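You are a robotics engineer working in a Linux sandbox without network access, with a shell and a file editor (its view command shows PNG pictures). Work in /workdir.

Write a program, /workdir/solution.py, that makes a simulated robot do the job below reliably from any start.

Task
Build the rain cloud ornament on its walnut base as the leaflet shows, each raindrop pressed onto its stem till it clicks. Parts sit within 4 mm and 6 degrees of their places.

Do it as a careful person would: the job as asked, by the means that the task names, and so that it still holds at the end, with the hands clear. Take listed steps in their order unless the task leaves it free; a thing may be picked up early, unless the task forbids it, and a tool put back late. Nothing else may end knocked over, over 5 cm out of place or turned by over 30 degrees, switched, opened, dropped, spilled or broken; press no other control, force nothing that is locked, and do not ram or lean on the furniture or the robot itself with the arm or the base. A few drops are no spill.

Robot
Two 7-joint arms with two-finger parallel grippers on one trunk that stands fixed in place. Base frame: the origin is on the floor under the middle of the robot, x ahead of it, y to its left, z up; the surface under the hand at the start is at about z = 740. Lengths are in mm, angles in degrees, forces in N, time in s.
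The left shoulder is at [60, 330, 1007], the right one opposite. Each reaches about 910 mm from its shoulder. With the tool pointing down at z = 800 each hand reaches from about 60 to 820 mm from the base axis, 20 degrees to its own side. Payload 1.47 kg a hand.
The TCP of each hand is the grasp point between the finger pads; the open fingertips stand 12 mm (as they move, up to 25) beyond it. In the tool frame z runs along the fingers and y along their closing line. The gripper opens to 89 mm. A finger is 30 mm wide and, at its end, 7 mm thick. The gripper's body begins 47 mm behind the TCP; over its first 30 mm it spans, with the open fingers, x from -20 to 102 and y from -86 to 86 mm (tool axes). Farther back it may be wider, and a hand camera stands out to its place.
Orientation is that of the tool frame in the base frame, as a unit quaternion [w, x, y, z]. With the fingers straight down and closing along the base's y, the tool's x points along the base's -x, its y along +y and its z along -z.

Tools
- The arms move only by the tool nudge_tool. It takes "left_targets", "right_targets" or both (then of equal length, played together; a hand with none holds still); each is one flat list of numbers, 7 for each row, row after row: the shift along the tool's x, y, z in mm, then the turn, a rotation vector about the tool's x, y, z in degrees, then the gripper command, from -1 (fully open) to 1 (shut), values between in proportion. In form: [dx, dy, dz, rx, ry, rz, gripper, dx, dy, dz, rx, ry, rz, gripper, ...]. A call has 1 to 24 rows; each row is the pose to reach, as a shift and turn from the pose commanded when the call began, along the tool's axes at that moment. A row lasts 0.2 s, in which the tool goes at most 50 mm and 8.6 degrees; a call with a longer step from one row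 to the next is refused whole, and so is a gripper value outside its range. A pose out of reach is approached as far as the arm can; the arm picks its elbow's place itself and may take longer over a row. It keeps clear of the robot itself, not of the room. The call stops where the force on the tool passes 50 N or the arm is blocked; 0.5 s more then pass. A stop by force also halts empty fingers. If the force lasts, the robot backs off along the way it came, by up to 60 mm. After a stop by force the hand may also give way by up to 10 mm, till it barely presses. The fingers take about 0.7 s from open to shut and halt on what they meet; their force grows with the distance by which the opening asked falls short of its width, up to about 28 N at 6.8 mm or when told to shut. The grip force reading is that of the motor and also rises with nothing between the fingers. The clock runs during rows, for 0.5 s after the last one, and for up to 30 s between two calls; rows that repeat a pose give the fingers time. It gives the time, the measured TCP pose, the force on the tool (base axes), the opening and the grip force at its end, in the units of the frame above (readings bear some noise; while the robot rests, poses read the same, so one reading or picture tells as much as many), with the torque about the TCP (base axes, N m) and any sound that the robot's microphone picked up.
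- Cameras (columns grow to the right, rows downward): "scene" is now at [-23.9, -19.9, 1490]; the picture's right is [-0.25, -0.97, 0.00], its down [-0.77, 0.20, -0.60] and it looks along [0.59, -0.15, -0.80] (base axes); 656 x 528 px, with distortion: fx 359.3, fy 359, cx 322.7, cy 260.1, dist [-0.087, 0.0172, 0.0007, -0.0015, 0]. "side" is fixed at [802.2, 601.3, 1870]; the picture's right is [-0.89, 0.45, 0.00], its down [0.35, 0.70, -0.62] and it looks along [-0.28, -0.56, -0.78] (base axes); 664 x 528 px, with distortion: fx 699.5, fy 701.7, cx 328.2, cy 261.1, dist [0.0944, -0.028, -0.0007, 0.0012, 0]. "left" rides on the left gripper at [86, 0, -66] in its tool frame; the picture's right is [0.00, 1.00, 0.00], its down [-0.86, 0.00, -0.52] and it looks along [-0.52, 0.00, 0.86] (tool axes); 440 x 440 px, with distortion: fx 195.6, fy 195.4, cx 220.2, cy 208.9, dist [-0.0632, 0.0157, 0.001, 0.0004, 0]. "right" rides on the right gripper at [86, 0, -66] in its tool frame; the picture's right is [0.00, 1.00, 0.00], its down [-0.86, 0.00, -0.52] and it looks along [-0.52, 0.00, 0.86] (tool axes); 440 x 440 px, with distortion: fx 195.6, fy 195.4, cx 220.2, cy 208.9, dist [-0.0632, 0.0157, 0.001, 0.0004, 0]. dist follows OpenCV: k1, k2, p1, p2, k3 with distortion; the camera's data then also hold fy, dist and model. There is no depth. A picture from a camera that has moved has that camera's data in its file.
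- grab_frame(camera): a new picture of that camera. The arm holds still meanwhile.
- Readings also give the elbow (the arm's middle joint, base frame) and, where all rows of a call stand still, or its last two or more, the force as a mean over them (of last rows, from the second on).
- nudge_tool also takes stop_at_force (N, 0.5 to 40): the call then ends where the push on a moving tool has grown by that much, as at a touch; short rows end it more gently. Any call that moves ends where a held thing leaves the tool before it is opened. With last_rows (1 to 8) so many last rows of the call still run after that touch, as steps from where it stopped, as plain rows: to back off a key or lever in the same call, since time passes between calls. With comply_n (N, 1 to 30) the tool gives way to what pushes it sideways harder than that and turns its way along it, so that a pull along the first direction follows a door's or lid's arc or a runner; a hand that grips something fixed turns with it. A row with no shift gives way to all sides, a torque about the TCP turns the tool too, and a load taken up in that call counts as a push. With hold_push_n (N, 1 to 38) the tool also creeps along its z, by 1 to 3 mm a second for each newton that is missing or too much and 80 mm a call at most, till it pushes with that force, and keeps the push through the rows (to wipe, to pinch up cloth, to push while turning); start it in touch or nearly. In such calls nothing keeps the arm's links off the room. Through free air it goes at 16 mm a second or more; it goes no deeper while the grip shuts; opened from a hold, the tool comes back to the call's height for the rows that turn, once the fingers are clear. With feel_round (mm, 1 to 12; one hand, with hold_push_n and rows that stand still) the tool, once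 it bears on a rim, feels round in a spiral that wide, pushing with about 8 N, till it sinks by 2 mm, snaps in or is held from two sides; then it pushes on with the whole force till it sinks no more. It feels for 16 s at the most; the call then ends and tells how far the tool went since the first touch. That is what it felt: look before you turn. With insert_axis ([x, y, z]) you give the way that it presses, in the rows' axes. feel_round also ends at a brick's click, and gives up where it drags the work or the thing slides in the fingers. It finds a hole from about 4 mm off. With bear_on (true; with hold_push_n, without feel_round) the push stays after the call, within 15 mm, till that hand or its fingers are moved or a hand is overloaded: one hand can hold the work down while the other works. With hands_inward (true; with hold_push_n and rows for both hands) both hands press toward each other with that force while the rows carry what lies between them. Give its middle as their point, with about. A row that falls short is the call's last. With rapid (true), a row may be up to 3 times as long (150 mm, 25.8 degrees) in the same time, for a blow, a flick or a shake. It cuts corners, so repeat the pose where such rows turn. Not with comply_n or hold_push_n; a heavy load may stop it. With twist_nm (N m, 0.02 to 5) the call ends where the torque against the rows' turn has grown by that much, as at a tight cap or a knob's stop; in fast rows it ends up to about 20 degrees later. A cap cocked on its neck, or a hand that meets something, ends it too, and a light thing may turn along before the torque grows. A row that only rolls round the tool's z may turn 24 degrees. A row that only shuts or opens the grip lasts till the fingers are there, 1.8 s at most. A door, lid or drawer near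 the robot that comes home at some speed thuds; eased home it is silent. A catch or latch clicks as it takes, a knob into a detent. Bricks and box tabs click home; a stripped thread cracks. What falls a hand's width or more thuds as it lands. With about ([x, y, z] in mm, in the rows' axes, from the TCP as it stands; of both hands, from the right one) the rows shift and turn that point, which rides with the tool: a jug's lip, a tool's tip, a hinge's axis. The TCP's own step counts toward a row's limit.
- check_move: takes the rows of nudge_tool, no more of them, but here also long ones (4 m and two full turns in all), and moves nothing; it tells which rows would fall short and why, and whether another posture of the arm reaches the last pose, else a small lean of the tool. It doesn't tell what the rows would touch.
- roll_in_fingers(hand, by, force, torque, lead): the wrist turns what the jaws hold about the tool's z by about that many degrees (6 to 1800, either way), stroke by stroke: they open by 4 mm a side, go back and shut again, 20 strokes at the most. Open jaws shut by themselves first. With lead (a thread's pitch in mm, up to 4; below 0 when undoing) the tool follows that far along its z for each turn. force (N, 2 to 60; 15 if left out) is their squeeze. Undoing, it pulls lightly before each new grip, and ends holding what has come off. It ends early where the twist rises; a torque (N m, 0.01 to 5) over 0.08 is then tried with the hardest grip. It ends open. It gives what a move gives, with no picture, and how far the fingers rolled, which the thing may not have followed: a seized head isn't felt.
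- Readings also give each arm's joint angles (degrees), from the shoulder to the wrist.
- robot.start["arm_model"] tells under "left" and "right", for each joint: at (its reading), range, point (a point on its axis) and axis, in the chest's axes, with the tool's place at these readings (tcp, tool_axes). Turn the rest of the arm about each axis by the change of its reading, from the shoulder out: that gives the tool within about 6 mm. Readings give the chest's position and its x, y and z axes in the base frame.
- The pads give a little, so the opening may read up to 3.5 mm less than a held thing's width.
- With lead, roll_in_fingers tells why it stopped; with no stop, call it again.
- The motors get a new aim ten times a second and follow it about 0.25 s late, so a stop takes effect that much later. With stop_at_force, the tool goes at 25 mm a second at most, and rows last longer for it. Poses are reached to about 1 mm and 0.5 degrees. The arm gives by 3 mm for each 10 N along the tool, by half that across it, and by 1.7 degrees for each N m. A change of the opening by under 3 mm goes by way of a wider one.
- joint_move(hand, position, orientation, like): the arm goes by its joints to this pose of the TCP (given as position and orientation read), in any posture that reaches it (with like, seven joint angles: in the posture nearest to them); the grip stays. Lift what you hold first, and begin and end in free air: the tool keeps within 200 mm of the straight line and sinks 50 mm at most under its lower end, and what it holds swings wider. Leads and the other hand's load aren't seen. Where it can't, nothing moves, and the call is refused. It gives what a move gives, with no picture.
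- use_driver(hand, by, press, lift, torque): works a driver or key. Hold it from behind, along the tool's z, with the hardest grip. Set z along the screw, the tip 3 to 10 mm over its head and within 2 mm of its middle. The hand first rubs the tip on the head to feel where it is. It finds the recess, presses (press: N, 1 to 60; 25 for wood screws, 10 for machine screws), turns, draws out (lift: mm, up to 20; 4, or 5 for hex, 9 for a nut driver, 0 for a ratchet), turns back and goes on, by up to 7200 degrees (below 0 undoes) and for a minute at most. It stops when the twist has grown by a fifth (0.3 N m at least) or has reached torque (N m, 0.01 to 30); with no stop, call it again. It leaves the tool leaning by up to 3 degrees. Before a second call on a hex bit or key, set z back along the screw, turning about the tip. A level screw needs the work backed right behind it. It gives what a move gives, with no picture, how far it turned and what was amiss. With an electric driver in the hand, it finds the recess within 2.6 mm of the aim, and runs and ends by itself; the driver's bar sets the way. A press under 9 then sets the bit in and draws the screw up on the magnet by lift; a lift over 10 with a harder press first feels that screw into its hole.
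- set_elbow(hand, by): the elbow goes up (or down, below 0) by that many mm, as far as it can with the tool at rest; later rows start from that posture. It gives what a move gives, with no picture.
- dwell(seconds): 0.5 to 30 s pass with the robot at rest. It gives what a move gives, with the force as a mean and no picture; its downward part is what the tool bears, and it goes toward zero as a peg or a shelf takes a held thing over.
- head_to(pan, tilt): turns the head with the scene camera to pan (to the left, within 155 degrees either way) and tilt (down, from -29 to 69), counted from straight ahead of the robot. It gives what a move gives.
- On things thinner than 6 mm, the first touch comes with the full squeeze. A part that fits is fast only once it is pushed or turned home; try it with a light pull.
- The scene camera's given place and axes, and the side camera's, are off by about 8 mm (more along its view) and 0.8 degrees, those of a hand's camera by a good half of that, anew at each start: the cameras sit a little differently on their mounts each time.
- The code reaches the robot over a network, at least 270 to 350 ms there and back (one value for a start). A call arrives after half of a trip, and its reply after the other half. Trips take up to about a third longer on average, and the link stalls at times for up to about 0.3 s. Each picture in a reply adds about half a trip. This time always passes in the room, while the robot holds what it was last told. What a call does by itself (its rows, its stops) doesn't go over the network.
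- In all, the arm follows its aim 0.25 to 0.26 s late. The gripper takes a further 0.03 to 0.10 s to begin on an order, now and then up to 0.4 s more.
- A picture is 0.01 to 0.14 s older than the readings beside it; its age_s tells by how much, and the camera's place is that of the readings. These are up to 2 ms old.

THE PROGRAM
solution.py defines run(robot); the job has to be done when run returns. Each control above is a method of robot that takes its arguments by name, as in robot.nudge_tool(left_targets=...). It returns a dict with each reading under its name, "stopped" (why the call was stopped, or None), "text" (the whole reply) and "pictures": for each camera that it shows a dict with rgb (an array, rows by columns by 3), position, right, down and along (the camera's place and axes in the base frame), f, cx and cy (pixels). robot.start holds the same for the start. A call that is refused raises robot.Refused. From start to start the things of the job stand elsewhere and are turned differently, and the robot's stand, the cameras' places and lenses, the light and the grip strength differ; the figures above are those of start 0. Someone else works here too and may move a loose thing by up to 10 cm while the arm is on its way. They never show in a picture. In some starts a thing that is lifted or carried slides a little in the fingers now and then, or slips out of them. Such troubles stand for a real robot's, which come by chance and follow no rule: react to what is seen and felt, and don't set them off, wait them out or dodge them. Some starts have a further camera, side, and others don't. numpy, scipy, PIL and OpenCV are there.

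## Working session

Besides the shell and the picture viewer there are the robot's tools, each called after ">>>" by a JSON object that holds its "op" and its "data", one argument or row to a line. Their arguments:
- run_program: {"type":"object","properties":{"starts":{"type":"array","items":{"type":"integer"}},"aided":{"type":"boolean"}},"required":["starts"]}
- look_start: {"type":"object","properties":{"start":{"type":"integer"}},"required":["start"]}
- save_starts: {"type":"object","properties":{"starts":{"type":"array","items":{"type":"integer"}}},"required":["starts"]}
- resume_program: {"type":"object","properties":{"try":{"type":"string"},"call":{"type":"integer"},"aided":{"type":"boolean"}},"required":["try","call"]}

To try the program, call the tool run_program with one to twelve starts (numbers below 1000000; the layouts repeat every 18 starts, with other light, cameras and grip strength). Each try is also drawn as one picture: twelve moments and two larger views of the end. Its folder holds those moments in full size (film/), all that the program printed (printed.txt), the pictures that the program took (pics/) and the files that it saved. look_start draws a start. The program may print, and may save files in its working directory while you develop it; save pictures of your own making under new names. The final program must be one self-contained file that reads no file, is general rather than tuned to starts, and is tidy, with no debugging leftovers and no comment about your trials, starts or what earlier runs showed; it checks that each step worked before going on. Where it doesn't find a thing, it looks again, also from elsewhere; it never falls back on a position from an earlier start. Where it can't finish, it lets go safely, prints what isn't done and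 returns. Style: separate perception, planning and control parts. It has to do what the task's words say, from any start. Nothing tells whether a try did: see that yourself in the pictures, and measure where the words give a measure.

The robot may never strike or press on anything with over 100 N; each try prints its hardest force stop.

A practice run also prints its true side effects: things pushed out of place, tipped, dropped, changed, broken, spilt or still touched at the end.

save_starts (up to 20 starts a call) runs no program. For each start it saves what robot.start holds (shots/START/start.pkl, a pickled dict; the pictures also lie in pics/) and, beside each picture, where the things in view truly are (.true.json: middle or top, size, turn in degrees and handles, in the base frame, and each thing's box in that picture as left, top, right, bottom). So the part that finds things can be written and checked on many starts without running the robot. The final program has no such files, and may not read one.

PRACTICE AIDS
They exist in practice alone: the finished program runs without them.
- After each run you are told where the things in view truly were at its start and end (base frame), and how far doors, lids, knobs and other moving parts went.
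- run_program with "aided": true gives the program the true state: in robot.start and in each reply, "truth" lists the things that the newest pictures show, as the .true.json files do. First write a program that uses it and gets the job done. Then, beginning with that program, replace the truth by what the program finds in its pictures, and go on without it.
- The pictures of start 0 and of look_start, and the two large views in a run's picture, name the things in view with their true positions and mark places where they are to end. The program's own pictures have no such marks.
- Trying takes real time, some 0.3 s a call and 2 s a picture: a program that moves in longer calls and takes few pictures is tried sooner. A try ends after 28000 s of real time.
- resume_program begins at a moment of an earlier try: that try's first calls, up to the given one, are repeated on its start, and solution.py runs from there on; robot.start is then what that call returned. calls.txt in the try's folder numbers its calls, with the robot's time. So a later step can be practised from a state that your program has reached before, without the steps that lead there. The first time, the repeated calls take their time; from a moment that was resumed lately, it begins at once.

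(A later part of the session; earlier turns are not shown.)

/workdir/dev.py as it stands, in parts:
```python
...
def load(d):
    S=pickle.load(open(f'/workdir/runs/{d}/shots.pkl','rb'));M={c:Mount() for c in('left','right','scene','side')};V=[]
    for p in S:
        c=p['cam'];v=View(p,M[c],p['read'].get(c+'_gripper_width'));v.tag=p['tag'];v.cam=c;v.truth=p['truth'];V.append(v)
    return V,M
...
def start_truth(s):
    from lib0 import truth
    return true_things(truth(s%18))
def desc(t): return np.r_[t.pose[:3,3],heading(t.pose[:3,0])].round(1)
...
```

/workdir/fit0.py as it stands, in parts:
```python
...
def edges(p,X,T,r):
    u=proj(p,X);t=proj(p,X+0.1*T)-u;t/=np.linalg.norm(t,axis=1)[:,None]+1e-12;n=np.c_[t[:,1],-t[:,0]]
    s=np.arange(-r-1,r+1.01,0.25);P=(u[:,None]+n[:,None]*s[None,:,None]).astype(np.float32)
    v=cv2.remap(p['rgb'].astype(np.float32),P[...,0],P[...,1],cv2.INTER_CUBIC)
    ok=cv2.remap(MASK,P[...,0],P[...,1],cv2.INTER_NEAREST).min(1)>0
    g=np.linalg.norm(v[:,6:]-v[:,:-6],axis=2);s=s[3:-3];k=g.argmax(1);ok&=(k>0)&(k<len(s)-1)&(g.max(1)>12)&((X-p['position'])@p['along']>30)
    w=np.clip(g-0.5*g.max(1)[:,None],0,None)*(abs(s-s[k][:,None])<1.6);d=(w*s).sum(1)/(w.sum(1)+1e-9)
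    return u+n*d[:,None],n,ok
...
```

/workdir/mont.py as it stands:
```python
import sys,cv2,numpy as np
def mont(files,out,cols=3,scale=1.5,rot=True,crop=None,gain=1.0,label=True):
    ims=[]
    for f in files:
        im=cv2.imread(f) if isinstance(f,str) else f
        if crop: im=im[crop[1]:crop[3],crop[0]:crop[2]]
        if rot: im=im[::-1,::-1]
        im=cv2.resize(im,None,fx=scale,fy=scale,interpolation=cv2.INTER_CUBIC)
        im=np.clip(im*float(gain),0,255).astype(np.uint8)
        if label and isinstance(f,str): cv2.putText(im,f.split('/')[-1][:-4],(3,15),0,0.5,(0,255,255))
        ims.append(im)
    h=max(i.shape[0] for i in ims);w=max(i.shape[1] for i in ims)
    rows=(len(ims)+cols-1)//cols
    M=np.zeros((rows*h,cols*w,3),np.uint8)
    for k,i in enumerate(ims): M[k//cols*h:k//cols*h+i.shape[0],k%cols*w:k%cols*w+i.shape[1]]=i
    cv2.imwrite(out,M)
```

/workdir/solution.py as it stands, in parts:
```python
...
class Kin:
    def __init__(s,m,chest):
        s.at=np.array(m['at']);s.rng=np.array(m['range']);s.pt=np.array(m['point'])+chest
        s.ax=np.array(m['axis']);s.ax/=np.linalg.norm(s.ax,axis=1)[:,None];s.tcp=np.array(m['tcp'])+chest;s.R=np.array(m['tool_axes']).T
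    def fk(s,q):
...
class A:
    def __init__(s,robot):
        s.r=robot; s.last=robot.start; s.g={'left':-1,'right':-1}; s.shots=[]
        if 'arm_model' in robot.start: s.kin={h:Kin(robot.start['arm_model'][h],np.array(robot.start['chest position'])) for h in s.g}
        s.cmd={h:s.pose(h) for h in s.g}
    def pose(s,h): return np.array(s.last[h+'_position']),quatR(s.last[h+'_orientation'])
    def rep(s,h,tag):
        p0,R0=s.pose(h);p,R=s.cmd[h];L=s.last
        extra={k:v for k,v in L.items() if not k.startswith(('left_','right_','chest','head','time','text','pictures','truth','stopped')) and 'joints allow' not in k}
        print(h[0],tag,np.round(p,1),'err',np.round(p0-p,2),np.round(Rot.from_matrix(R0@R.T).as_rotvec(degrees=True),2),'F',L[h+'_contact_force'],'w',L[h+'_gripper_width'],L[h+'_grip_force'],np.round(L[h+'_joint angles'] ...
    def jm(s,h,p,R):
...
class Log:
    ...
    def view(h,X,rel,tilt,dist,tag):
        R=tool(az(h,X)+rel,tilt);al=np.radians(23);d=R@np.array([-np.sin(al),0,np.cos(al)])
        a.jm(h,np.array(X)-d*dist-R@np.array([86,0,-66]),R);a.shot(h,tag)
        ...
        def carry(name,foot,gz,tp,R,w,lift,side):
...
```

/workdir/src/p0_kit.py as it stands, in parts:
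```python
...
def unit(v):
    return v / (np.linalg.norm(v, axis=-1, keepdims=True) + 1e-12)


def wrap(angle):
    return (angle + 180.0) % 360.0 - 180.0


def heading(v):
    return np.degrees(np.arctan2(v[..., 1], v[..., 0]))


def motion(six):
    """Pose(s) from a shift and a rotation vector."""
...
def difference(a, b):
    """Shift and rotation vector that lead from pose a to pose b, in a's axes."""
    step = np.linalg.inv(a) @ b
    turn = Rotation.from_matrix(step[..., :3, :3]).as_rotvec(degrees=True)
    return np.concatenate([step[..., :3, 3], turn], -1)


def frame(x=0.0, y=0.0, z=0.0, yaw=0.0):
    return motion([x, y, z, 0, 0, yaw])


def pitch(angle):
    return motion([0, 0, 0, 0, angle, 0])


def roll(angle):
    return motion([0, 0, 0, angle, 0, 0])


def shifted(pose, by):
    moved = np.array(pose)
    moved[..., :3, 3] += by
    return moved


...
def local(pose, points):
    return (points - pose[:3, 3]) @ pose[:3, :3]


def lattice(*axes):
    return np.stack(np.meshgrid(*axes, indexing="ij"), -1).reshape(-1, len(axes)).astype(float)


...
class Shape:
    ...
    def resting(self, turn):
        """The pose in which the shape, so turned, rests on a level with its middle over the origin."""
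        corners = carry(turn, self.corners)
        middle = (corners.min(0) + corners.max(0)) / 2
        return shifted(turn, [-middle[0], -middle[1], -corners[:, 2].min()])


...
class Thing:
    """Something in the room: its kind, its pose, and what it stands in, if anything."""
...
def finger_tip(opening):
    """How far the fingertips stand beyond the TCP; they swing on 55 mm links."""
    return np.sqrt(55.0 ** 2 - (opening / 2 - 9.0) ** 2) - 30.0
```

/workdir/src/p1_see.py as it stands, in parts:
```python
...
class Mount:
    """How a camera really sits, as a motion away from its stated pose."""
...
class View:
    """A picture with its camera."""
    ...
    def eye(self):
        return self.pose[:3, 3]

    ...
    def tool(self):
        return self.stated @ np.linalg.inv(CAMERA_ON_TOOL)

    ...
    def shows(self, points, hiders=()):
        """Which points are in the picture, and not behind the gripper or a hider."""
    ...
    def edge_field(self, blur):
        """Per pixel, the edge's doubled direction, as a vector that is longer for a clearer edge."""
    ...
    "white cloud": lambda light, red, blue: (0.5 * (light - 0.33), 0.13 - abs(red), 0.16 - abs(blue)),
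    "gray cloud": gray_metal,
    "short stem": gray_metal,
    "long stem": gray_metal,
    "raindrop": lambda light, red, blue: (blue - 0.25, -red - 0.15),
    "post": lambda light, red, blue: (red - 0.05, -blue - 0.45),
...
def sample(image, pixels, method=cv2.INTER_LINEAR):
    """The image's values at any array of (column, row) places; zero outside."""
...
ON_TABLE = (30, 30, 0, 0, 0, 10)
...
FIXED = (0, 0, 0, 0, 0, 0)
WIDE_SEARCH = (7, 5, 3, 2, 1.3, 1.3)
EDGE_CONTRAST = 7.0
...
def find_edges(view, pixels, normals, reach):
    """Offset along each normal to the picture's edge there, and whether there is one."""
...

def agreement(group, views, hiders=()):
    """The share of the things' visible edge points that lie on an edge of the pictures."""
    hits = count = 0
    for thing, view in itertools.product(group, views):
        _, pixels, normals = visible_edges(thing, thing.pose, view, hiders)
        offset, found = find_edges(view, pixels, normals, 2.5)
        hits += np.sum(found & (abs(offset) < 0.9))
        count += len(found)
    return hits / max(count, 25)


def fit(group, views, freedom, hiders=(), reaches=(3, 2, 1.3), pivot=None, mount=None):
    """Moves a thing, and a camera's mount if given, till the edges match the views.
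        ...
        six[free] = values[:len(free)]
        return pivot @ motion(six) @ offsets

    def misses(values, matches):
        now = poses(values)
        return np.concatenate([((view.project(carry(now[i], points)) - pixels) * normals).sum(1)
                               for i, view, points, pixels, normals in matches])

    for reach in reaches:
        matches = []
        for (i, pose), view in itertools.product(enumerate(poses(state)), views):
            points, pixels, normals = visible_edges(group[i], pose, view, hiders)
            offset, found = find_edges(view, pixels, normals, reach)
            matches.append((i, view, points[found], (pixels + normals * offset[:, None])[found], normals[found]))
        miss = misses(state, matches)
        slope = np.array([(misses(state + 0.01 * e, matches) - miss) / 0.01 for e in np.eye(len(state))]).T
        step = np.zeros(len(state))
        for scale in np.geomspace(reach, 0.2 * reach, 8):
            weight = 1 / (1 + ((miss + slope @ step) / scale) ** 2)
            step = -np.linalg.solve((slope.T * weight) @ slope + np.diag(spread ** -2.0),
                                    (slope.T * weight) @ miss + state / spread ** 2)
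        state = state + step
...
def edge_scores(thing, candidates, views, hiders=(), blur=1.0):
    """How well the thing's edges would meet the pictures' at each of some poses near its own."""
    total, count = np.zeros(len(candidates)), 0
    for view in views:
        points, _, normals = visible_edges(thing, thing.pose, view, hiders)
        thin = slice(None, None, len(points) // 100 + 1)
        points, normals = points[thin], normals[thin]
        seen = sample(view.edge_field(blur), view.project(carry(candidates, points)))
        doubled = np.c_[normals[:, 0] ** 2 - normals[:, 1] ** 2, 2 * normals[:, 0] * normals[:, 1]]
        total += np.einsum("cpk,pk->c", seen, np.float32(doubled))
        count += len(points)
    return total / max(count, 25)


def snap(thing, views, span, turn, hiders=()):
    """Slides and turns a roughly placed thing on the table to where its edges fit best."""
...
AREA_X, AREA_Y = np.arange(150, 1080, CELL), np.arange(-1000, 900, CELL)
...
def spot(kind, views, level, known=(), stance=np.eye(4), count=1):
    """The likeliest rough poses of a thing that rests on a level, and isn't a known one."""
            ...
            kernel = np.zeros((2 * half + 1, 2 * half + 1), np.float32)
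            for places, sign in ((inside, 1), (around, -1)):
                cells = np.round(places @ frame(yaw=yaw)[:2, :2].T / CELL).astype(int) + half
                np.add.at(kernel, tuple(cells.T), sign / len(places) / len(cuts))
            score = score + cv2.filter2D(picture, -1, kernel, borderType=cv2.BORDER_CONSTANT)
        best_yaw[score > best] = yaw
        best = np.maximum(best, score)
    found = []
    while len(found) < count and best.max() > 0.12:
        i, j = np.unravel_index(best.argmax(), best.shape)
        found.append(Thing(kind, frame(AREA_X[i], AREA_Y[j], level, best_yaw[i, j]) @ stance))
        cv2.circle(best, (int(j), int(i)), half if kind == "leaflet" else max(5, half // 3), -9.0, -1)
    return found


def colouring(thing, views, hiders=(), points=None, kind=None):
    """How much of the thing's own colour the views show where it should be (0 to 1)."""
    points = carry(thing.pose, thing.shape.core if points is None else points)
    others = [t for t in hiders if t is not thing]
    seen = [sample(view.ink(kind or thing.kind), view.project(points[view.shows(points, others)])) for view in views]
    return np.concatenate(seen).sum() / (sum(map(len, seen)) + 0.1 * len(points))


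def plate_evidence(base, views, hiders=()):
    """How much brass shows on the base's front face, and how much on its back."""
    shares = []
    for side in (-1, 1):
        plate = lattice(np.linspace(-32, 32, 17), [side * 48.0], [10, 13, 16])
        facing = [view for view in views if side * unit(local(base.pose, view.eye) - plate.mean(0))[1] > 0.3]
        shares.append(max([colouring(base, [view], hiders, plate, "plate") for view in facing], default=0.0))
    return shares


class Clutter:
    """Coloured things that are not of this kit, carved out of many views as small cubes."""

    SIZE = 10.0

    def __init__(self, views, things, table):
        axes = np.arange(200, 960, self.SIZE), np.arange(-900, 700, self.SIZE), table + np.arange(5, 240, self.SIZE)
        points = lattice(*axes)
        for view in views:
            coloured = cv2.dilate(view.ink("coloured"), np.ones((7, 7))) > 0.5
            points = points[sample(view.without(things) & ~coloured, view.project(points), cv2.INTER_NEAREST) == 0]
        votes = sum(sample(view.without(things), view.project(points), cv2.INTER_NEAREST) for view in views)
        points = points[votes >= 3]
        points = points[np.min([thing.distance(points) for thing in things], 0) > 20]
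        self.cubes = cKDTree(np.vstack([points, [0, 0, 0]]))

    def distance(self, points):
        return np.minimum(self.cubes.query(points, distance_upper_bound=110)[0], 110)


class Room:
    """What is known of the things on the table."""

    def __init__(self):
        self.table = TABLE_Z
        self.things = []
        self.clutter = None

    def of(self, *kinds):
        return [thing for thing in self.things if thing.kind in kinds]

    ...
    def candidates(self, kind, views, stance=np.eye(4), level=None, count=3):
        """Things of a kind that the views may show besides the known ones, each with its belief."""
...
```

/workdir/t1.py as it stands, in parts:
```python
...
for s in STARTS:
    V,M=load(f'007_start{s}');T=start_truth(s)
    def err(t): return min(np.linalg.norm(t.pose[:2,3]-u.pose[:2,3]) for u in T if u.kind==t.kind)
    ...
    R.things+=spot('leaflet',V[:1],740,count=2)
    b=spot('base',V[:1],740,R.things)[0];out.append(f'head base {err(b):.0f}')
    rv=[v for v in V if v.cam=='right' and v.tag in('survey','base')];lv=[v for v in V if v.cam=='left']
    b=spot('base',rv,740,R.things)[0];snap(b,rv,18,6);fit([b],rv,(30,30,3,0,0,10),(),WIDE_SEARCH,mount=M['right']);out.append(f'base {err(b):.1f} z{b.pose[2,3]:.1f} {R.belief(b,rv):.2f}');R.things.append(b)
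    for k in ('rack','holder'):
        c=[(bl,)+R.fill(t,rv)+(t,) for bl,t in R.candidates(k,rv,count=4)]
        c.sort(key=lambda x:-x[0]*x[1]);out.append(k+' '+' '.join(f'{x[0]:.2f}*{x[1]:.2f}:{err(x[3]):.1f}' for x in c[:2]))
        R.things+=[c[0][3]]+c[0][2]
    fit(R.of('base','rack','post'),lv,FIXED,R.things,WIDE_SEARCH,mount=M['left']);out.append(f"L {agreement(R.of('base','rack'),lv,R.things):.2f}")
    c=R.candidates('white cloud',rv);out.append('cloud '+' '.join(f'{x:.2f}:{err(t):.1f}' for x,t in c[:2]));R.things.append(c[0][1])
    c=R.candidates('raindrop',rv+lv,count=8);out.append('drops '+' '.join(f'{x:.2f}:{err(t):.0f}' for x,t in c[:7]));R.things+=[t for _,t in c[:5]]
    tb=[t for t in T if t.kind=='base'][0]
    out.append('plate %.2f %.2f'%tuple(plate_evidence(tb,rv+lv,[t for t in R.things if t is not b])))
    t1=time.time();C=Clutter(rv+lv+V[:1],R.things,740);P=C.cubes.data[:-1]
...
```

View /workdir/pics/a.png

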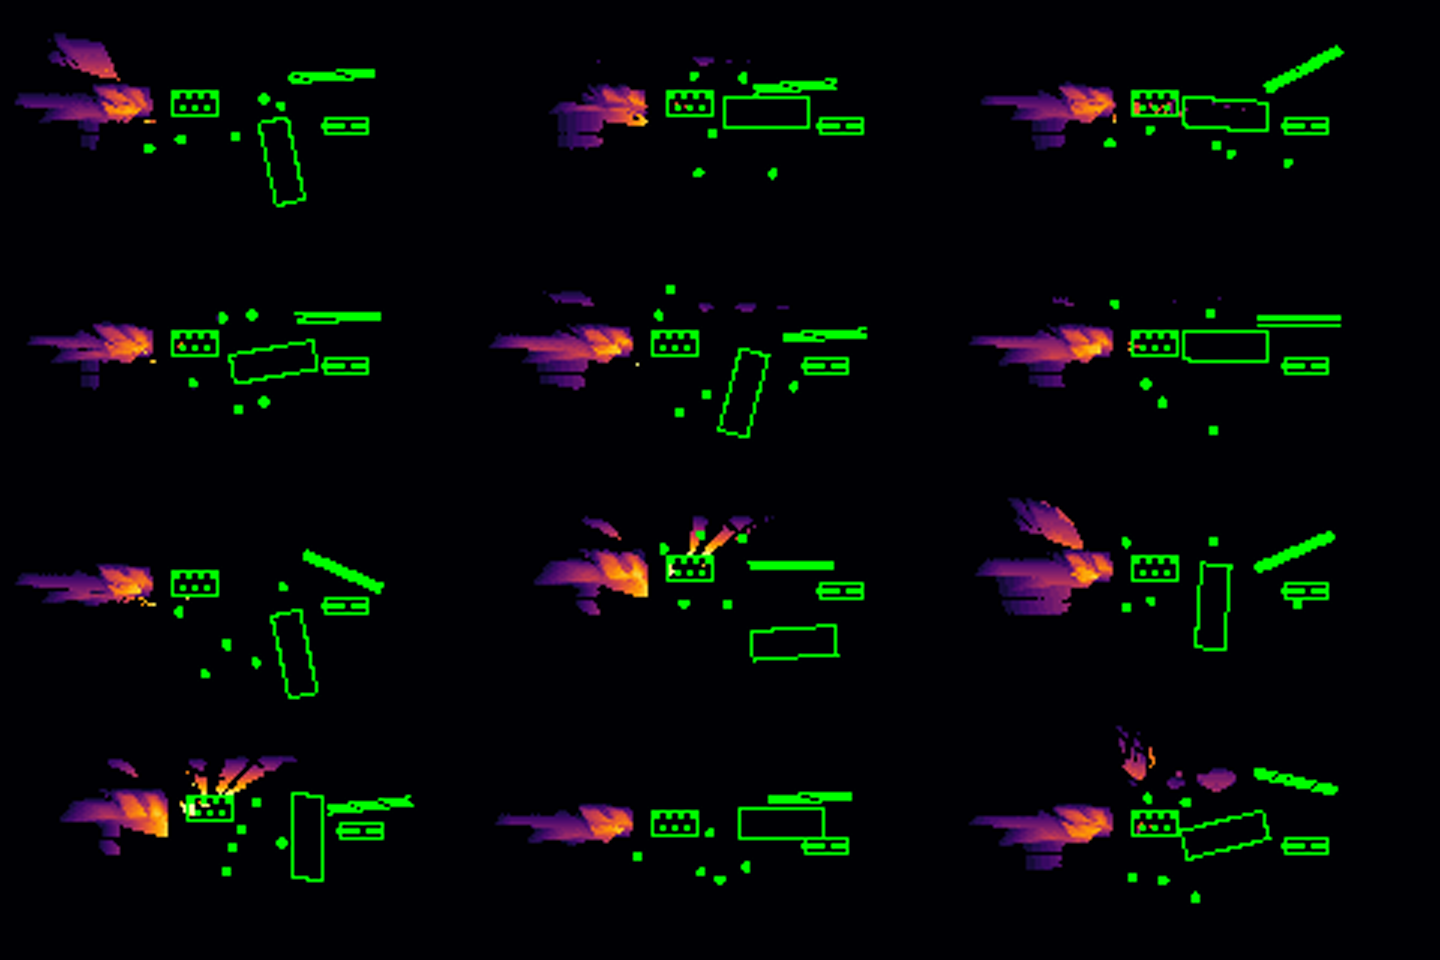

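```bash
cd /workdir && python - <<'E'
s=open('src/p1_see.py').read()
s=s.replace('''def agreement(group''','''def common_shift(view, pixels, normals, reach):
    """The shift that lays a whole outline best on the picture's edges."""
    shifts = lattice(*[np.arange(-reach, reach + 1)] * 2)
    seen = sample(view.edge_field(1.2), pixels + shifts[:, None])
    score = np.einsum("spk,pk->s", seen, doubled(normals))
    return shifts[np.argmax((score + 1) * (1 - 0.15 * (shifts ** 2).sum(1) / reach ** 2))]


def doubled(normals):
    return np.float32(np.c_[normals[:, 0] ** 2 - normals[:, 1] ** 2, 2 * normals[:, 0] * normals[:, 1]])


def agreement(group''')
s=s.replace('''        doubled = np.c_[normals[:, 0] ** 2 - normals[:, 1] ** 2, 2 * normals[:, 0] * normals[:, 1]]
        total += np.einsum("cpk,pk->c", seen, np.float32(doubled))''','''        total += np.einsum("cpk,pk->c", seen, doubled(normals))''')
s=s.replace('''    for reach in reaches:
        matches = []
''','''    for span in reaches:
        matches, reach = [], min(span, 3)
''').replace('''            offset, found = find_edges(view, pixels, normals, reach)
            matches.append''','''            if span > reach:
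                pixels = pixels + common_shift(view, pixels, normals, span)
            offset, found = find_edges(view, pixels, normals, reach)
            matches.append''')
s=s.replace("WIDE_SEARCH = (7, 5, 3, 2, 1.3, 1.3)","WIDE_SEARCH = (14, 10, 6, 3, 2, 1.3, 1.3)")
s=s.replace('''        points = points[votes >= 3]
''','''        points = points[(votes >= 3) & (votes > 0.55 * sum(view.shows(points) for view in views))]
''')
s=s.replace("        found.append(Thing(kind, frame(AREA_X[i], AREA_Y[j], level, best_yaw[i, j]) @ stance))\n","        found.append(Thing(kind, frame(AREA_X[i], AREA_Y[j], level, best_yaw[i, j]) @ stance))\n        found[-1].score=best[i,j]\n")
open('src/p1_see.py','w').write(s)
s=open('t1.py').read()
s=s.replace("snap(b,rv,18,6);","")
s=s.replace("    c=R.candidates('white cloud',rv)","    for l in R.of('leaflet'):\n        d=desc(l);fit([l],rv+lv,ON_TABLE,R.things,WIDE_SEARCH);out.append(f'lf {desc(l)[0]:.0f} {agreement([l],rv+lv,R.things):.2f}')\n    c=R.candidates('white cloud',rv)")
s=s.replace("f'{x:.2f}:{err(t):.0f}' for x,t in c[:7]","f'{x:.2f}/{t.score:.1f}:{err(t):.0f}' for x,t in c[3:6]").replace("f'{x:.2f}:{err(t):.1f}' for x,t in c[:2]","f'{x:.2f}/{t.score:.1f}:{err(t):.1f}' for x,t in c[:1]").replace("for x in c[:2]","for x in c[:1]").replace("out.append(f'head base {err(b):.0f}')","").replace("    out.append('plate","    #")
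open('t1.py','w').write(s)
E
python t1.py
```

```text
0|7.5s 0.3s|base 0.3 z739.9 0.99|rack 0.86*0.93:0.3|holder 0.84*0.89:0.7|L 0.94|lf 741 0.67|lf 195 0.67|cloud 0.80/0.6:0.2|drops 0.99/0.8:0 0.97/0.8:1
1|7.5s 0.3s|base 0.5 z739.7 0.97|rack 0.79*0.95:0.7|holder 0.90*0.85:0.5|L 0.88|lf 762 0.89|lf 762 0.79|cloud 0.80/0.6:0.2|drops 0.97/0.7:0 0.96/0.8:0
3|7.9s 0.2s|base 0.9 z739.8 0.96|rack 0.80*0.93:0.6|holder 0.91*0.82:1.2|L 0.94|lf 744 0.67|lf 760 0.97|cloud 0.76/0.6:1.8|drops 0.97/0.7:1 0.96/0.8:1 0.76/0.3:597
4|7.6s 0.2s|base 0.6 z740.6 0.99|rack 0.78*0.97:1.2|holder 0.92*0.94:0.6|L 0.93|lf 759 0.67|lf 763 0.83|cloud 0.80/0.6:1.2|drops 0.97/0.8:1 0.96/0.8:1 0.48/0.4:698
5|7.4s 0.3s|base 1.1 z741.0 0.99|rack 0.87*0.95:1.4|holder 0.86*0.87:0.6|L 0.94|lf 737 0.56|lf 776 0.47|cloud 0.79/0.5:0.8|drops 0.97/0.9:0 0.97/0.8:1 0.54/0.3:630
7|7.7s 0.2s|base 1.1 z741.1 0.98|rack 0.82*0.88:0.2|holder 0.80*0.80:1.2|L 0.89|lf 772 0.70|lf 761 0.92|cloud 0.85/0.5:1.4|drops 0.95/0.8:2 0.89/0.8:2 0.51/0.3:559
9|7.6s 0.2s|base 0.7 z740.0 1.00|rack 0.78*0.93:0.3|holder 0.85*0.90:0.7|L 0.82|lf 763 0.86|lf 762 0.76|cloud 0.86/0.5:0.8|drops 0.85/0.8:1 0.83/0.8:1 0.49/0.3:649
10|7.4s 0.3s|base 1.4 z740.0 0.99|rack 0.84*0.77:0.7|holder 0.82*0.92:0.9|L 0.96|lf 823 0.71|lf 852 0.54|cloud 0.85/0.6:1.3|drops 0.94/0.8:1 0.93/0.6:1
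11|8.1s 0.3s|base 0.5 z739.9 1.00|rack 0.93*0.95:0.4|holder 0.73*0.92:0.5|L 0.96|lf 808 0.71|lf 159 0.35|cloud 0.80/0.6:0.3|drops 0.97/0.7:1 0.96/0.8:1 0.61/0.2:585
12|7.6s 0.3s|base 0.4 z740.0 1.00|rack 0.86*0.94:0.2|holder 0.92*0.87:0.2|L 0.98|lf 852 0.55|lf 833 0.38|cloud 0.83/0.6:0.7|drops 0.95/0.8:0 0.94/0.9:1
16|7.8s 0.2s|base 0.6 z739.6 0.96|rack 0.83*0.80:0.6|holder 0.67*0.70:0.6|L 0.91|lf 770 0.73|lf 762 0.92|cloud 0.78/0.6:0.2|drops 0.96/0.8:1 0.93/0.8:1 0.56/0.3:568
17|7.4s 0.2s|base 1.2 z740.6 0.96|rack 0.84*0.93:0.5|holder 0.91*0.81:1.6|L 0.86|lf 192 0.78|lf 760 0.71|cloud 0.81/0.5:2.8|drops 0.93/0.8:1 0.84/0.7:1 0.28/0.2:366
```

View /workdir/pics/a.png

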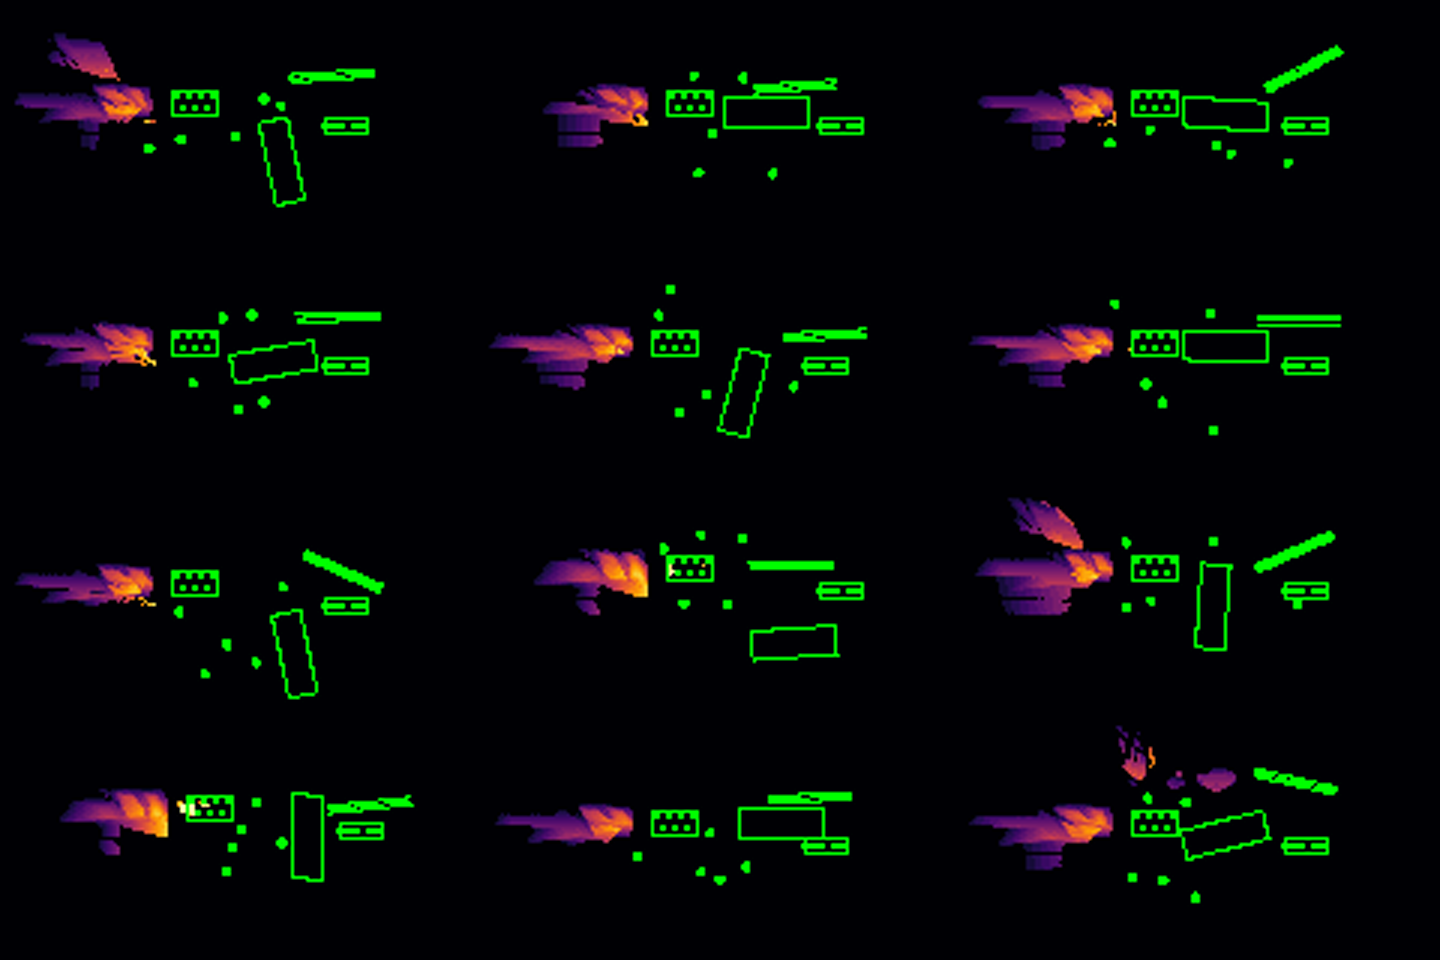

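```bash
cd /workdir && python - <<'E'
import pickle,numpy as np
S=pickle.load(open('shots/0/start.pkl','rb'));print(S.keys());m=S['arm_model']['right']
for k in m: print(k,m[k])
P=np.array([[pickle.load(open(f'shots/{s}/start.pkl','rb'))[h+'_position'] for h in('left','right')] for s in range(18)]);print(P.min(0),P.max(0))
s=open('src/p1_see.py').read()
s=s.replace("        found[-1].score=best[i,j]\n","").replace("best.max() > 0.12","best.max() > (0.42 if kind == \"raindrop\" else 0.12)").replace("for thing in things], 0) > 20]","for thing in things], 0) > 35]")
open('src/p1_see.py','w').write(s)
E
cat > src/p2_plan.py <<'E'


# =============================================================================
# Planning
# =============================================================================

class Setback(Exception):
    """A step didn't work; it may work when tried again."""


Grasp = collections.namedtuple("Grasp", "pick grip width opening rise cost")
Load = collections.namedtuple("Load", "part grip width")

# Where each part is gripped: its width there, its axis along the closing line, and the heights.
GRIPS = {"short stem": [(8, 1, (48,))], "long stem": [(8, 1, (86,))], "post": [(10, 1, (160,))],
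         "raindrop": [(24, 1, (9.5,))], "white cloud": [(24, 1, (84,))],
         "gray cloud": [(10, 1, (49,)), (62, 0, (44,))], "sun": [(10, 1, (62,)), (57, 0, (67.3,))]}
LYING_ROD_GRIPS = {"short stem": (48, 42), "long stem": (56, 66), "post": (90,)}
HOVER = 16.0
SPINS = np.arange(0, 360, 15.0)


def tool_pose(yaw, tilt=0.0):
    """Fingers down with the camera toward the heading yaw, then tilted to point that way."""
    return frame(yaw=yaw) @ pitch(-tilt) @ roll(180)


def tool_yaw(pose):
    return heading(pose[..., :3, 1]) + 90


def raised(pose, by):
    return shifted(pose, by * UP)


def balls(radius, xs, ys, zs):
    centres = lattice(xs, ys, zs)
    return np.c_[centres, np.full(len(centres), radius)]


def hand_balls(opening, load=None):
    """The hand, and what it holds, as balls (x, y, z, radius) in the tool frame."""
    tip = finger_tip(opening)

    def pair(out):
        return [-opening / 2 - out, opening / 2 + out]

    parts = [balls(0, [-15.5, 15.5], pair(3.5), [tip]),
             balls(3.5, [-12, -6, 0, 6, 12], pair(3.5), [tip - 3.5, tip - 9]),
             balls(7, [-9, 0, 9], pair(6.5), [tip - 17, tip - 26, tip - 35]),
             balls(12, [-4, 4], pair(14), [tip - 47, tip - 62]),
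             balls(11, [0], pair(28), [tip - 56]),
             balls(12, [0], pair(41), [tip - 68, tip - 82]),
             balls(10, [-12, 12], [-43, -15, 15, 43], [-56]),
             balls(28, [0], [-27, 0, 27], [-75, -95]),
             balls(38, [0], [-17, 17], [-120, -145]),
             balls(22, [-37], [0], [-95, -112]),
             balls(24, [84, 96], [0], [-85]),
             balls(20, [55], [0], [-105]),
             balls(44, [0], [0], [-175, -210, -245])]
    if load:
        for centre, half, radius in load.part.shape.boxes:
            group = balls(radius + half[1], *(c + np.linspace(-h, h, int(h / radius * 1.6) + 1) * (h > 2)
                                              for c, h in zip(centre, half)))
            parts.append(np.c_[carry(load.grip, group[:, :3]), group[:, 3]])
    return np.vstack(parts)


class Kinematics:
    """An arm's joints, to tell which poses it reaches with ease."""

    def __init__(self, model, chest):
        self.zero = np.array(model["at"], float)
        self.limits = np.array(model["range"], float)
        self.points = carry(chest, model["point"])
        self.axes = unit(np.array(model["axis"], float)) @ chest[:3, :3].T
        self.tool = chest @ frame(*model["tcp"])
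        self.tool[:3, :3] = chest[:3, :3] @ np.array(model["tool_axes"]).T
        self.shoulder = self.points[1]

    def azimuth(self, points):
        return heading(points - self.shoulder)

    def twist(self, poses):
        """The tool's yaw against the arm's plane; the last joint has to turn about so far."""
        return wrap(tool_yaw(poses) - self.azimuth(carry(poses, [0, 0, -250])))

    def forward(self, angles):
        pose = np.tile(np.eye(4), (len(angles), 1, 1))
        points, axes = [], []
        for point, axis, turn in zip(self.points, self.axes, (angles - self.zero).T):
            points.append(carry(pose, point))
            axes.append(pose[:, :3, :3] @ axis)
            pose = pose @ motion(np.c_[np.tile(point, (len(turn), 1)), np.outer(turn, axis)]) @ frame(*-point)
        return pose @ self.tool, np.stack(points, 1), np.stack(axes, 1)

    def solve(self, poses):
        """Elbow-up joint angles for poses, the joints' places, and how far each pose is missed."""
        angles = np.tile([0.0, 0, 0, 90, 0, 90, 0], (len(poses), 1))
        angles[:, 0] = self.azimuth(poses[:, :3, 3]) * np.sign(self.axes[0, 2])
        angles[:, 6] = self.twist(poses)
        elbow_up = np.tile(0.03 * np.eye(7)[2], (len(poses), 1))
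        for _ in range(16):
            now, points, axes = self.forward(angles)
            shift = poses[:, :3, 3] - now[:, :3, 3]
            turn = Rotation.from_matrix(poses[:, :3, :3] @ np.swapaxes(now[:, :3, :3], 1, 2)).as_rotvec()
            error = np.c_[shift / 300, turn, -0.03 * np.radians(angles[:, 2])]
            slope = np.dstack([np.cross(axes, now[:, None, :3, 3] - points) / 300, axes, elbow_up])
            normal = slope @ np.swapaxes(slope, 1, 2) + 1e-3 * np.eye(7)
            step = np.degrees(np.linalg.solve(normal, slope @ error[..., None]))[..., 0]
            step *= np.minimum(1, 25 / (abs(step).max(1, keepdims=True) + 1e-9))
            angles = np.clip(angles + step, self.limits[:, 0] + 3, self.limits[:, 1] - 3)
        return angles, points, 300 * np.linalg.norm(error[:, :6], axis=1)

    def strain(self, poses):
        """A cost for poses near the end of the arm's reach or a joint's range; and the forearm as balls."""
        angles, points, miss = self.solve(poses)
        slack = np.minimum(angles - self.limits[:, 0], self.limits[:, 1] - angles).min(1)
        cost = (np.exp((angles[:, 3] - 136) / 7) + 3 * np.exp(-slack / 9)
                + 0.6 * np.exp(-np.maximum(angles[:, 5], -10) / 12))
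        forearm = points[:, 5:6] + np.linspace(0, 0.6, 4)[:, None] * (points[:, 3:4] - points[:, 5:6])
        return np.where((miss < 1.5) & (angles[:, 3] < 148), cost, np.inf), forearm


class Planner:
    """Chooses grasps, viewpoints and ways for one arm."""

    def __init__(self, kinematics, room):
        self.kinematics = kinematics
        self.room = room
        self.random = np.random.default_rng(0)

    def crowding(self, centres, radii, ignore=(), scale=7.0):
        """For each set of balls, a cost for being near things; infinite where one touches."""
        floor = (centres[..., 2] - radii - np.minimum(0.4 * radii, 10)).min(-1) - self.room.table
        cost = np.where(floor < -1.0, np.inf, 0.0)
        for thing in self.room.things:
            if thing not in ignore:
                corners = carry(thing.pose, thing.shape.skin)
                margin = (radii + 6 * scale)[..., None]
                near = np.all((centres > corners.min(0) - margin) & (centres < corners.max(0) + margin), -1)
                gaps = np.full(near.shape, 999.0)
                gaps[near] = thing.distance(centres[near])
                gap = (gaps - radii).min(-1)
                cost += np.where(gap < 0.5, np.inf, 2 * np.exp(-np.maximum(gap, 0) / scale))
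        if self.room.clutter:
            gap = (self.room.clutter.distance(centres) - radii).min(-1)
            cost += np.where(gap < -8, np.inf, 3 * np.exp(-gap / scale))
        return cost

    def station_cost(self, poses, opening, rises=(0,), ignore=(), load=None, scale=7.0):
        """How awkward each pose is for hand and arm, there and straight above it."""
        hand = hand_balls(opening, load)
        cost = np.where(poses[:, 2, 2] < -0.15, 0.0, np.inf)
        for rise in rises:
            alive = np.isfinite(cost)
            cost[alive] += self.crowding(carry(raised(poses[alive], rise), hand[:, :3]), hand[:, 3], ignore, scale)
        for rise in {rises[0], rises[-1]}:
            alive = np.isfinite(cost)
            if alive.any():
                strain, forearm = self.kinematics.strain(raised(poses[alive], rise))
                cost[alive] += 1.5 * strain + self.crowding(forearm, np.full(4, 58.0), ignore, scale)
        return cost / len(rises)

    # ---- Grasps -------------------------------------------------------------

    def holds(self, part):
        """The ways to hold a part as it stands or lies: tool pose, width, contact point, cost."""
        if part.support:
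            floor = carry(part.support.pose, part.support.shape.corners)[:, 2].max()
        else:
            floor = carry(part.pose, part.shape.corners)[:, 2].min()
        for width, axis, heights in GRIPS[part.kind]:
            closing = part.pose[:3, axis]
            if part.shape.round and not part.upright:
                closing, heights = np.cross(part.pose[:3, 2], UP), LYING_ROD_GRIPS.get(part.kind, heights)
            if abs(closing[2]) > 0.5:
                continue
            sides = (90,) if part.shape.round and part.upright else (90, -90)
            for height, side, tilt in itertools.product(heights, sides, np.arange(-52.5, 53, 7.5)):
                contact = carry(part.pose, [0, 0, height])
                inward, deep = pad_place(contact[2] - floor - 1.0, tilt)
                pad = frame((15.5 - inward) * np.sign(tilt), 0, deep - finger_tip(width))
                cost = 0.2 * (tilt / 30) ** 2 + 2 / min(inward, deep) + (width > 50)
                yield shifted(tool_pose(heading(closing) + side, tilt), contact) @ pad, width, contact, cost

    def grasp(self, part, goal, seat, now, daring=0.0):
        """The best grasp with which the part can be taken up and also put at the goal, or None."""
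        holds = list(self.holds(part))
        best = None
        for width in sorted({hold[1] for hold in holds}):
            poses, _, contacts, costs = map(np.array, zip(*(hold for hold in holds if hold[1] == width)))
            grips = np.linalg.inv(poses) @ part.pose
            turns, extra = pick_turns(part)
            pivots = motion(np.c_[contacts, 0 * contacts])[:, None]
            picks = pivots @ turns @ np.linalg.inv(pivots) @ poses[:, None]
            opening = min(width + (36 if part.kind == "white cloud" else 15), FULL_OPENING)
            rise = max(carry(part.pose, part.shape.corners)[:, 2].max() - contacts[:, 2].min() + 26, 40)
            taking = self.station_cost(picks.reshape(-1, 4, 4), opening, (0, rise / 2, rise), [part])
            taking = taking.reshape(len(poses), -1) + extra + costs[:, None]
            taking += abs(self.kinematics.twist(picks) - self.kinematics.twist(now)) / 1500
            taking += daring * self.random.random(taking.shape)
            places, putting = self.placings(part, grips, width, goal, seat)
            turning = abs(self.kinematics.twist(picks)[:, :, None] - self.kinematics.twist(places)[:, None]) / 1000
            total = taking[:, :, None] + putting[:, None] + turning
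            hold, turn, _ = np.unravel_index(total.argmin(), total.shape)
            if total.min() < (best.cost if best else np.inf):
                best = Grasp(picks[hold, turn], grips[hold], width, opening, rise, total.min())
        return best

    def placings(self, part, grips, width, goal, seat):
        """For each grip, the tool poses that put the part at the goal, and their costs.

        A part that sinks home by its weight may be let go a little short of it.
        """
        spins = SPINS if part.shape.round else (0, 180)
        shorts = (0, 8) if seat and not part.upright and part.kind != "raindrop" or width > 50 else (0,)
        ways = lattice([0], [0], shorts, [0], [0], spins)
        places = goal @ motion(ways) @ np.linalg.inv(grips)[:, None]
        rise = HOVER + (SEAT_DEPTH[part.kind] if seat else 0)
        cost = self.station_cost(places.reshape(-1, 4, 4), width + 9, (0, rise / 2, rise), [part])
        cost = cost.reshape(len(grips), -1) + ways[:, 2] / 8 + 0.5 * (1 + places[..., 2, 2]) ** 2
        return places, cost + (0 if part.shape.round else ways[:, 5] / 120)

    def placing(self, load, goal, seat, now, daring=0.0):
        """The best tool pose to put the held part at the goal."""
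        places, cost = self.placings(load.part, load.grip[None], load.width, goal, seat)
        cost = cost + abs(self.kinematics.twist(places) - self.kinematics.twist(now)) / 1000
        cost = cost + daring * self.random.random(cost.shape)
        if not np.isfinite(cost.min()):
            raise Setback(f"the {load.part.kind} can't be brought to its place as it is held")
        return places[0, cost.argmin()]

    # ---- Viewpoints and ways ------------------------------------------------

    def viewpoint(self, point, yaw, distance, opening, load=None):
        """A tool pose whose camera sees a point from about the heading yaw, or None."""
        options = lattice(np.arange(-60, 61, 15), np.arange(-12, 49, 12), [1, 1.2, 1.45])
        sight = CAMERA_ON_TOOL[:3, :3] @ unit(np.array([0, -0.14, 1]))
        poses = np.array([shifted(tool_pose(yaw + turn, tilt), point)
                          @ frame(*-(CAMERA_ON_TOOL[:3, 3] + sight * distance * far)) for turn, tilt, far in options])
        cost = self.station_cost(poses, opening, ignore=[load and load.part], load=load, scale=18.0)
        cost += (options[:, 0] / 60) ** 2 + (options[:, 1] + 12) / 50 + 2 * (options[:, 2] - 1)
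        return poses[cost.argmin()] if np.isfinite(cost.min()) else None

    def route(self, start, twist, goal, opening, load=None, ignore=()):
        """Tool poses that lead up, over and down from the start to the goal, clear of all things."""
        ends = np.array([start, goal])
        twists = self.kinematics.twist(ends)
        twists[0] = twist + wrap(twists[0] - twist)
        azimuths = self.kinematics.azimuth(carry(ends, [0, 0, -250]))
        turn = twists[1] - twists[0] + wrap(azimuths[1] - azimuths[0])
        out = (ends[:, :3, 3] - self.kinematics.shoulder) * [1, 1, 0]
        hand = hand_balls(opening, load)
        ways = [glide(start, goal, turn)]
        for height in np.arange(ends[:, 2, 3].max(), max(self.room.table + 480, ends[:, 2, 3].max() + 1), 35):
            for radius in (999, 620, 500):
                pull = np.maximum(np.linalg.norm(out, axis=1, keepdims=True) - radius, 0)
                if radius == 999 or pull.max() > 15:
                    up, over = shifted(ends, np.outer(height - ends[:, 2, 3], UP) - unit(out) * pull)
                    ways.append(np.vstack([glide(start, up), glide(up, over, turn), glide(over, goal)]))
        costs = []
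        for way in ways:
            centres = carry(np.vstack([start[None], way]), hand[:, :3])
            centres = np.vstack([centres[:-1] + share * np.diff(centres, axis=0) for share in (0.34, 0.67, 1)])
            costs.append(self.crowding(centres, hand[:, 3], [load and load.part, *ignore], 9.0).sum() + 0.15 * len(way))
        for i in np.argsort(costs):
            strain, forearm = self.kinematics.strain(ways[i])
            strain += self.crowding(forearm, np.full(4, 58.0), [load and load.part])
            if np.isfinite(costs[i] + strain[2:].sum()):
                return ways[i]
        raise Setback("there is no free way for the hand")


def pad_place(headroom, tilt):
    """Where on a tilted pad to grip: how far from its lower side and from its tip.

    headroom is how far the pad's lowest corner may reach below the grip point.
    """
    sine, cosine = abs(np.sin(np.radians(tilt))) + 1e-6, np.cos(np.radians(tilt))
    headroom = max(headroom, 2.0)
    inward = min(15.5, max(headroom / 2, headroom - 15 * cosine) / sine)
    return inward, min(15.0, (headroom - inward * sine) / cosine)


def pick_turns(part):
    """Turns of the hand about the grip point that end in the same hold, and their costs."""
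    if part.shape.round and part.upright:
        return motion(np.outer(SPINS, np.eye(6)[5])), 0 * SPINS
    leans = np.array([0, -8, 8, -16, 16] if part.kind == "white cloud" else [0])
    return motion(np.outer(leans, np.r_[0, 0, 0, part.pose[:3, 0]])), abs(leans) / 5


def glide(start, goal, turn=None, step=42.0):
    """Poses on the straight way to the goal, eased at both ends; turn is the change of yaw on it."""
    turn = wrap(tool_yaw(goal) - tool_yaw(start)) if turn is None else turn
    shift = goal[:3, 3] - start[:3, 3]
    rest = difference(frame(yaw=turn) @ start, goal)[3:]
    rows = max(np.linalg.norm(shift) / step, np.hypot(turn, np.linalg.norm(rest)) / 7.5)
    count = int(np.ceil(rows + 1e-6)) + (rows > 0.5)
    speeds = np.minimum(2, np.minimum(np.arange(count) + 1, count - np.arange(count)))
    shares = np.cumsum(speeds) / speeds.sum()
    poses = motion(np.outer(shares * turn, np.eye(6)[5])) @ start @ motion(np.outer(shares, np.r_[0, 0, 0, rest]))
    poses[:, :3, 3] = start[:3, 3] + np.outer(shares, shift)
    return poses


def free_place(room, shoulders):
    """A place on the table with room around it, handy for all the given shoulders."""
    places = lattice(np.arange(300, 600, 20), np.arange(-500, 501, 20), [room.table + 15])
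    gaps = np.min([obstacle.distance(places) for obstacle in room.things + [room.clutter]], 0)
    stretch = np.max([abs(np.linalg.norm((places - shoulder)[:, :2], axis=1) - 430) for shoulder in shoulders], 0)
    return frame(*places[np.argmax(np.minimum(gaps, 110) - 0.3 * stretch), :2], room.table)
E
cat > src/p3_act.py <<'E'


# =============================================================================
# Control
# =============================================================================

class Slipped(Setback):
    """The part has left the fingers."""


class Arm:
    """One arm, with its gripper and its camera."""

    def __init__(self, robot, side, room):
        self.robot = robot
        self.side = side
        self.reading = robot.start
        chest = frame(*robot.start["chest position"])
        chest[:3, :3] = np.array(robot.start["chest axes"]).T
        self.kinematics = Kinematics(robot.start["arm_model"][side], chest)
        self.planner = Planner(self.kinematics, room)
        self.mount = Mount()
        self.offsets = collections.deque(maxlen=10)
        self.command = -1.0
        self.load = None
        self.sounds = ""
        outward = np.sign(self.kinematics.shoulder[1])
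        self.rest_pose = shifted(tool_pose(60 * outward), [220, 680 * outward, TABLE_Z + 380])

    def read(self, name):
        return self.reading[f"{self.side}_{name}"]

    @property
    def opening(self):
        return self.read("gripper_width")

    @property
    def pose(self):
        """The tool's pose, in the same measure as its camera's pictures."""
        pose = frame(*(self.read("position") + np.mean(self.offsets or [np.zeros(3)], 0)))
        pose[:3, :3] = Rotation.from_quat(np.roll(self.read("orientation"), -1)).as_matrix()
        return pose

    def look(self):
        picture = self.robot.grab_frame(camera=self.side)["pictures"][self.side]
        view = View(picture, self.mount, self.opening)
        self.offsets.append(view.tool[:3, 3] - self.read("position"))
        return view

    def wait(self, seconds):
        self._take(self.robot.dwell(seconds=seconds))

    def _take(self, reply):
        self.reading = reply
        self.sounds += str(reply.get("heard") or "")
        if self.load and (self.opening < self.load.width - 4.5 or "left the tool" in (reply["stopped"] or "")):
            raise Slipped(f"the {self.load.part.kind} slipped out of the fingers")

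    # ---- Moves through free air ---------------------------------------------

    def follow(self, poses, **options):
        """Takes the tool through poses, one for each row; tells whether it went all the way."""
        for first in range(0, len(poses), 22):
            steps = difference(self.pose, np.array(poses[first:first + 22]))
            rows = np.c_[steps, np.full(len(steps), self.command)]
            self._take(self.robot.nudge_tool(**{f"{self.side}_targets": rows.ravel().tolist()}, **options))
            if self.reading["stopped"] or np.linalg.norm(difference(self.pose, poses[first + len(rows) - 1])) > 6:
                return False
        return True

    def move(self, goal, step=42.0, **options):
        return self.follow(glide(self.pose, goal, step=step), **options)

    def travel(self, goal, opening=None, ignore=()):
        """Goes to a pose by a free way; an empty hand sets its opening as it goes."""
        widest = max(self.opening, opening or 0)
        if opening and opening < widest - 3 and self.pose[2, 3] > goal[2, 3] + 60:
            widest = opening
        way = self.planner.route(self.pose, self.read("joint angles")[6], goal, widest, self.load, ignore)
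        if opening:
            self.command = 1 - 2 * opening / FULL_OPENING
        if not self.follow(way):
            raise Setback(f"the {self.side} arm fell short: {self.reading['stopped'] or 'out of reach'}")

    def unwind(self, goal):
        """Goes by the joints to a pose in free air, arriving with the elbow up."""
        angles = self.kinematics.solve(goal[None])[0][0]
        orientation = np.roll(Rotation.from_matrix(goal[:3, :3]).as_quat(), 1)
        self._take(self.robot.joint_move(hand=self.side, position=goal[:3, 3].tolist(),
                                         orientation=orientation.tolist(), like=angles.tolist()))

    def look_at(self, point, yaw, distance=300.0):
        """A list with a view of the point from about that heading; empty if there is no way to get one."""
        pose = self.planner.viewpoint(point, yaw, distance, self.opening if self.load else FULL_OPENING, self.load)
        if pose is None:
            return []
        self.travel(pose)
        if not self.load:
            self.open(FULL_OPENING)
        return [self.look()]

    def rest(self):
        if np.linalg.norm(difference(self.pose, self.rest_pose)) > 20:
            self.travel(self.rest_pose)

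    # ---- Moves near things --------------------------------------------------

    def open(self, opening):
        self.load = None
        self.command = 1 - 2 * min(opening, FULL_OPENING) / FULL_OPENING
        self.follow([self.pose])

    def shut(self):
        self.command = 1.0
        self.follow([self.pose] * 2)

    def close_in(self, goal, point, heights, tolerance=0.4):
        """Comes down over the goal in steps, making up at each for where a point of the tool is off."""
        for height in list(heights) + [heights[-1]] * 2:
            self.move(raised(goal, height), stop_at_force=6)
            off = carry(self.pose, point) - carry(goal, point)
            if self.reading["stopped"] or (height == heights[-1] and np.hypot(*off[:2]) < tolerance):
                return

    def lower(self, by, force=5.0):
        """Goes straight down, gently, till it has gone so far or meets that force."""
        return self.move(raised(self.pose, -by), step=3.0, stop_at_force=force)

    def rise(self, by, step=20.0):
        return self.move(raised(self.pose, by), step=step)

    def press(self, force, search=None):
        """Pushes straight down; with search, feels round so widely for a hole first."""
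        options = {"feel_round": search} if search else {}
        self.follow([self.pose] * 4, hold_push_n=force, insert_axis=(-self.pose[2, :3]).tolist(), **options)
E
cat > src/p4_job.py <<'E'


# =============================================================================
# The job
# =============================================================================

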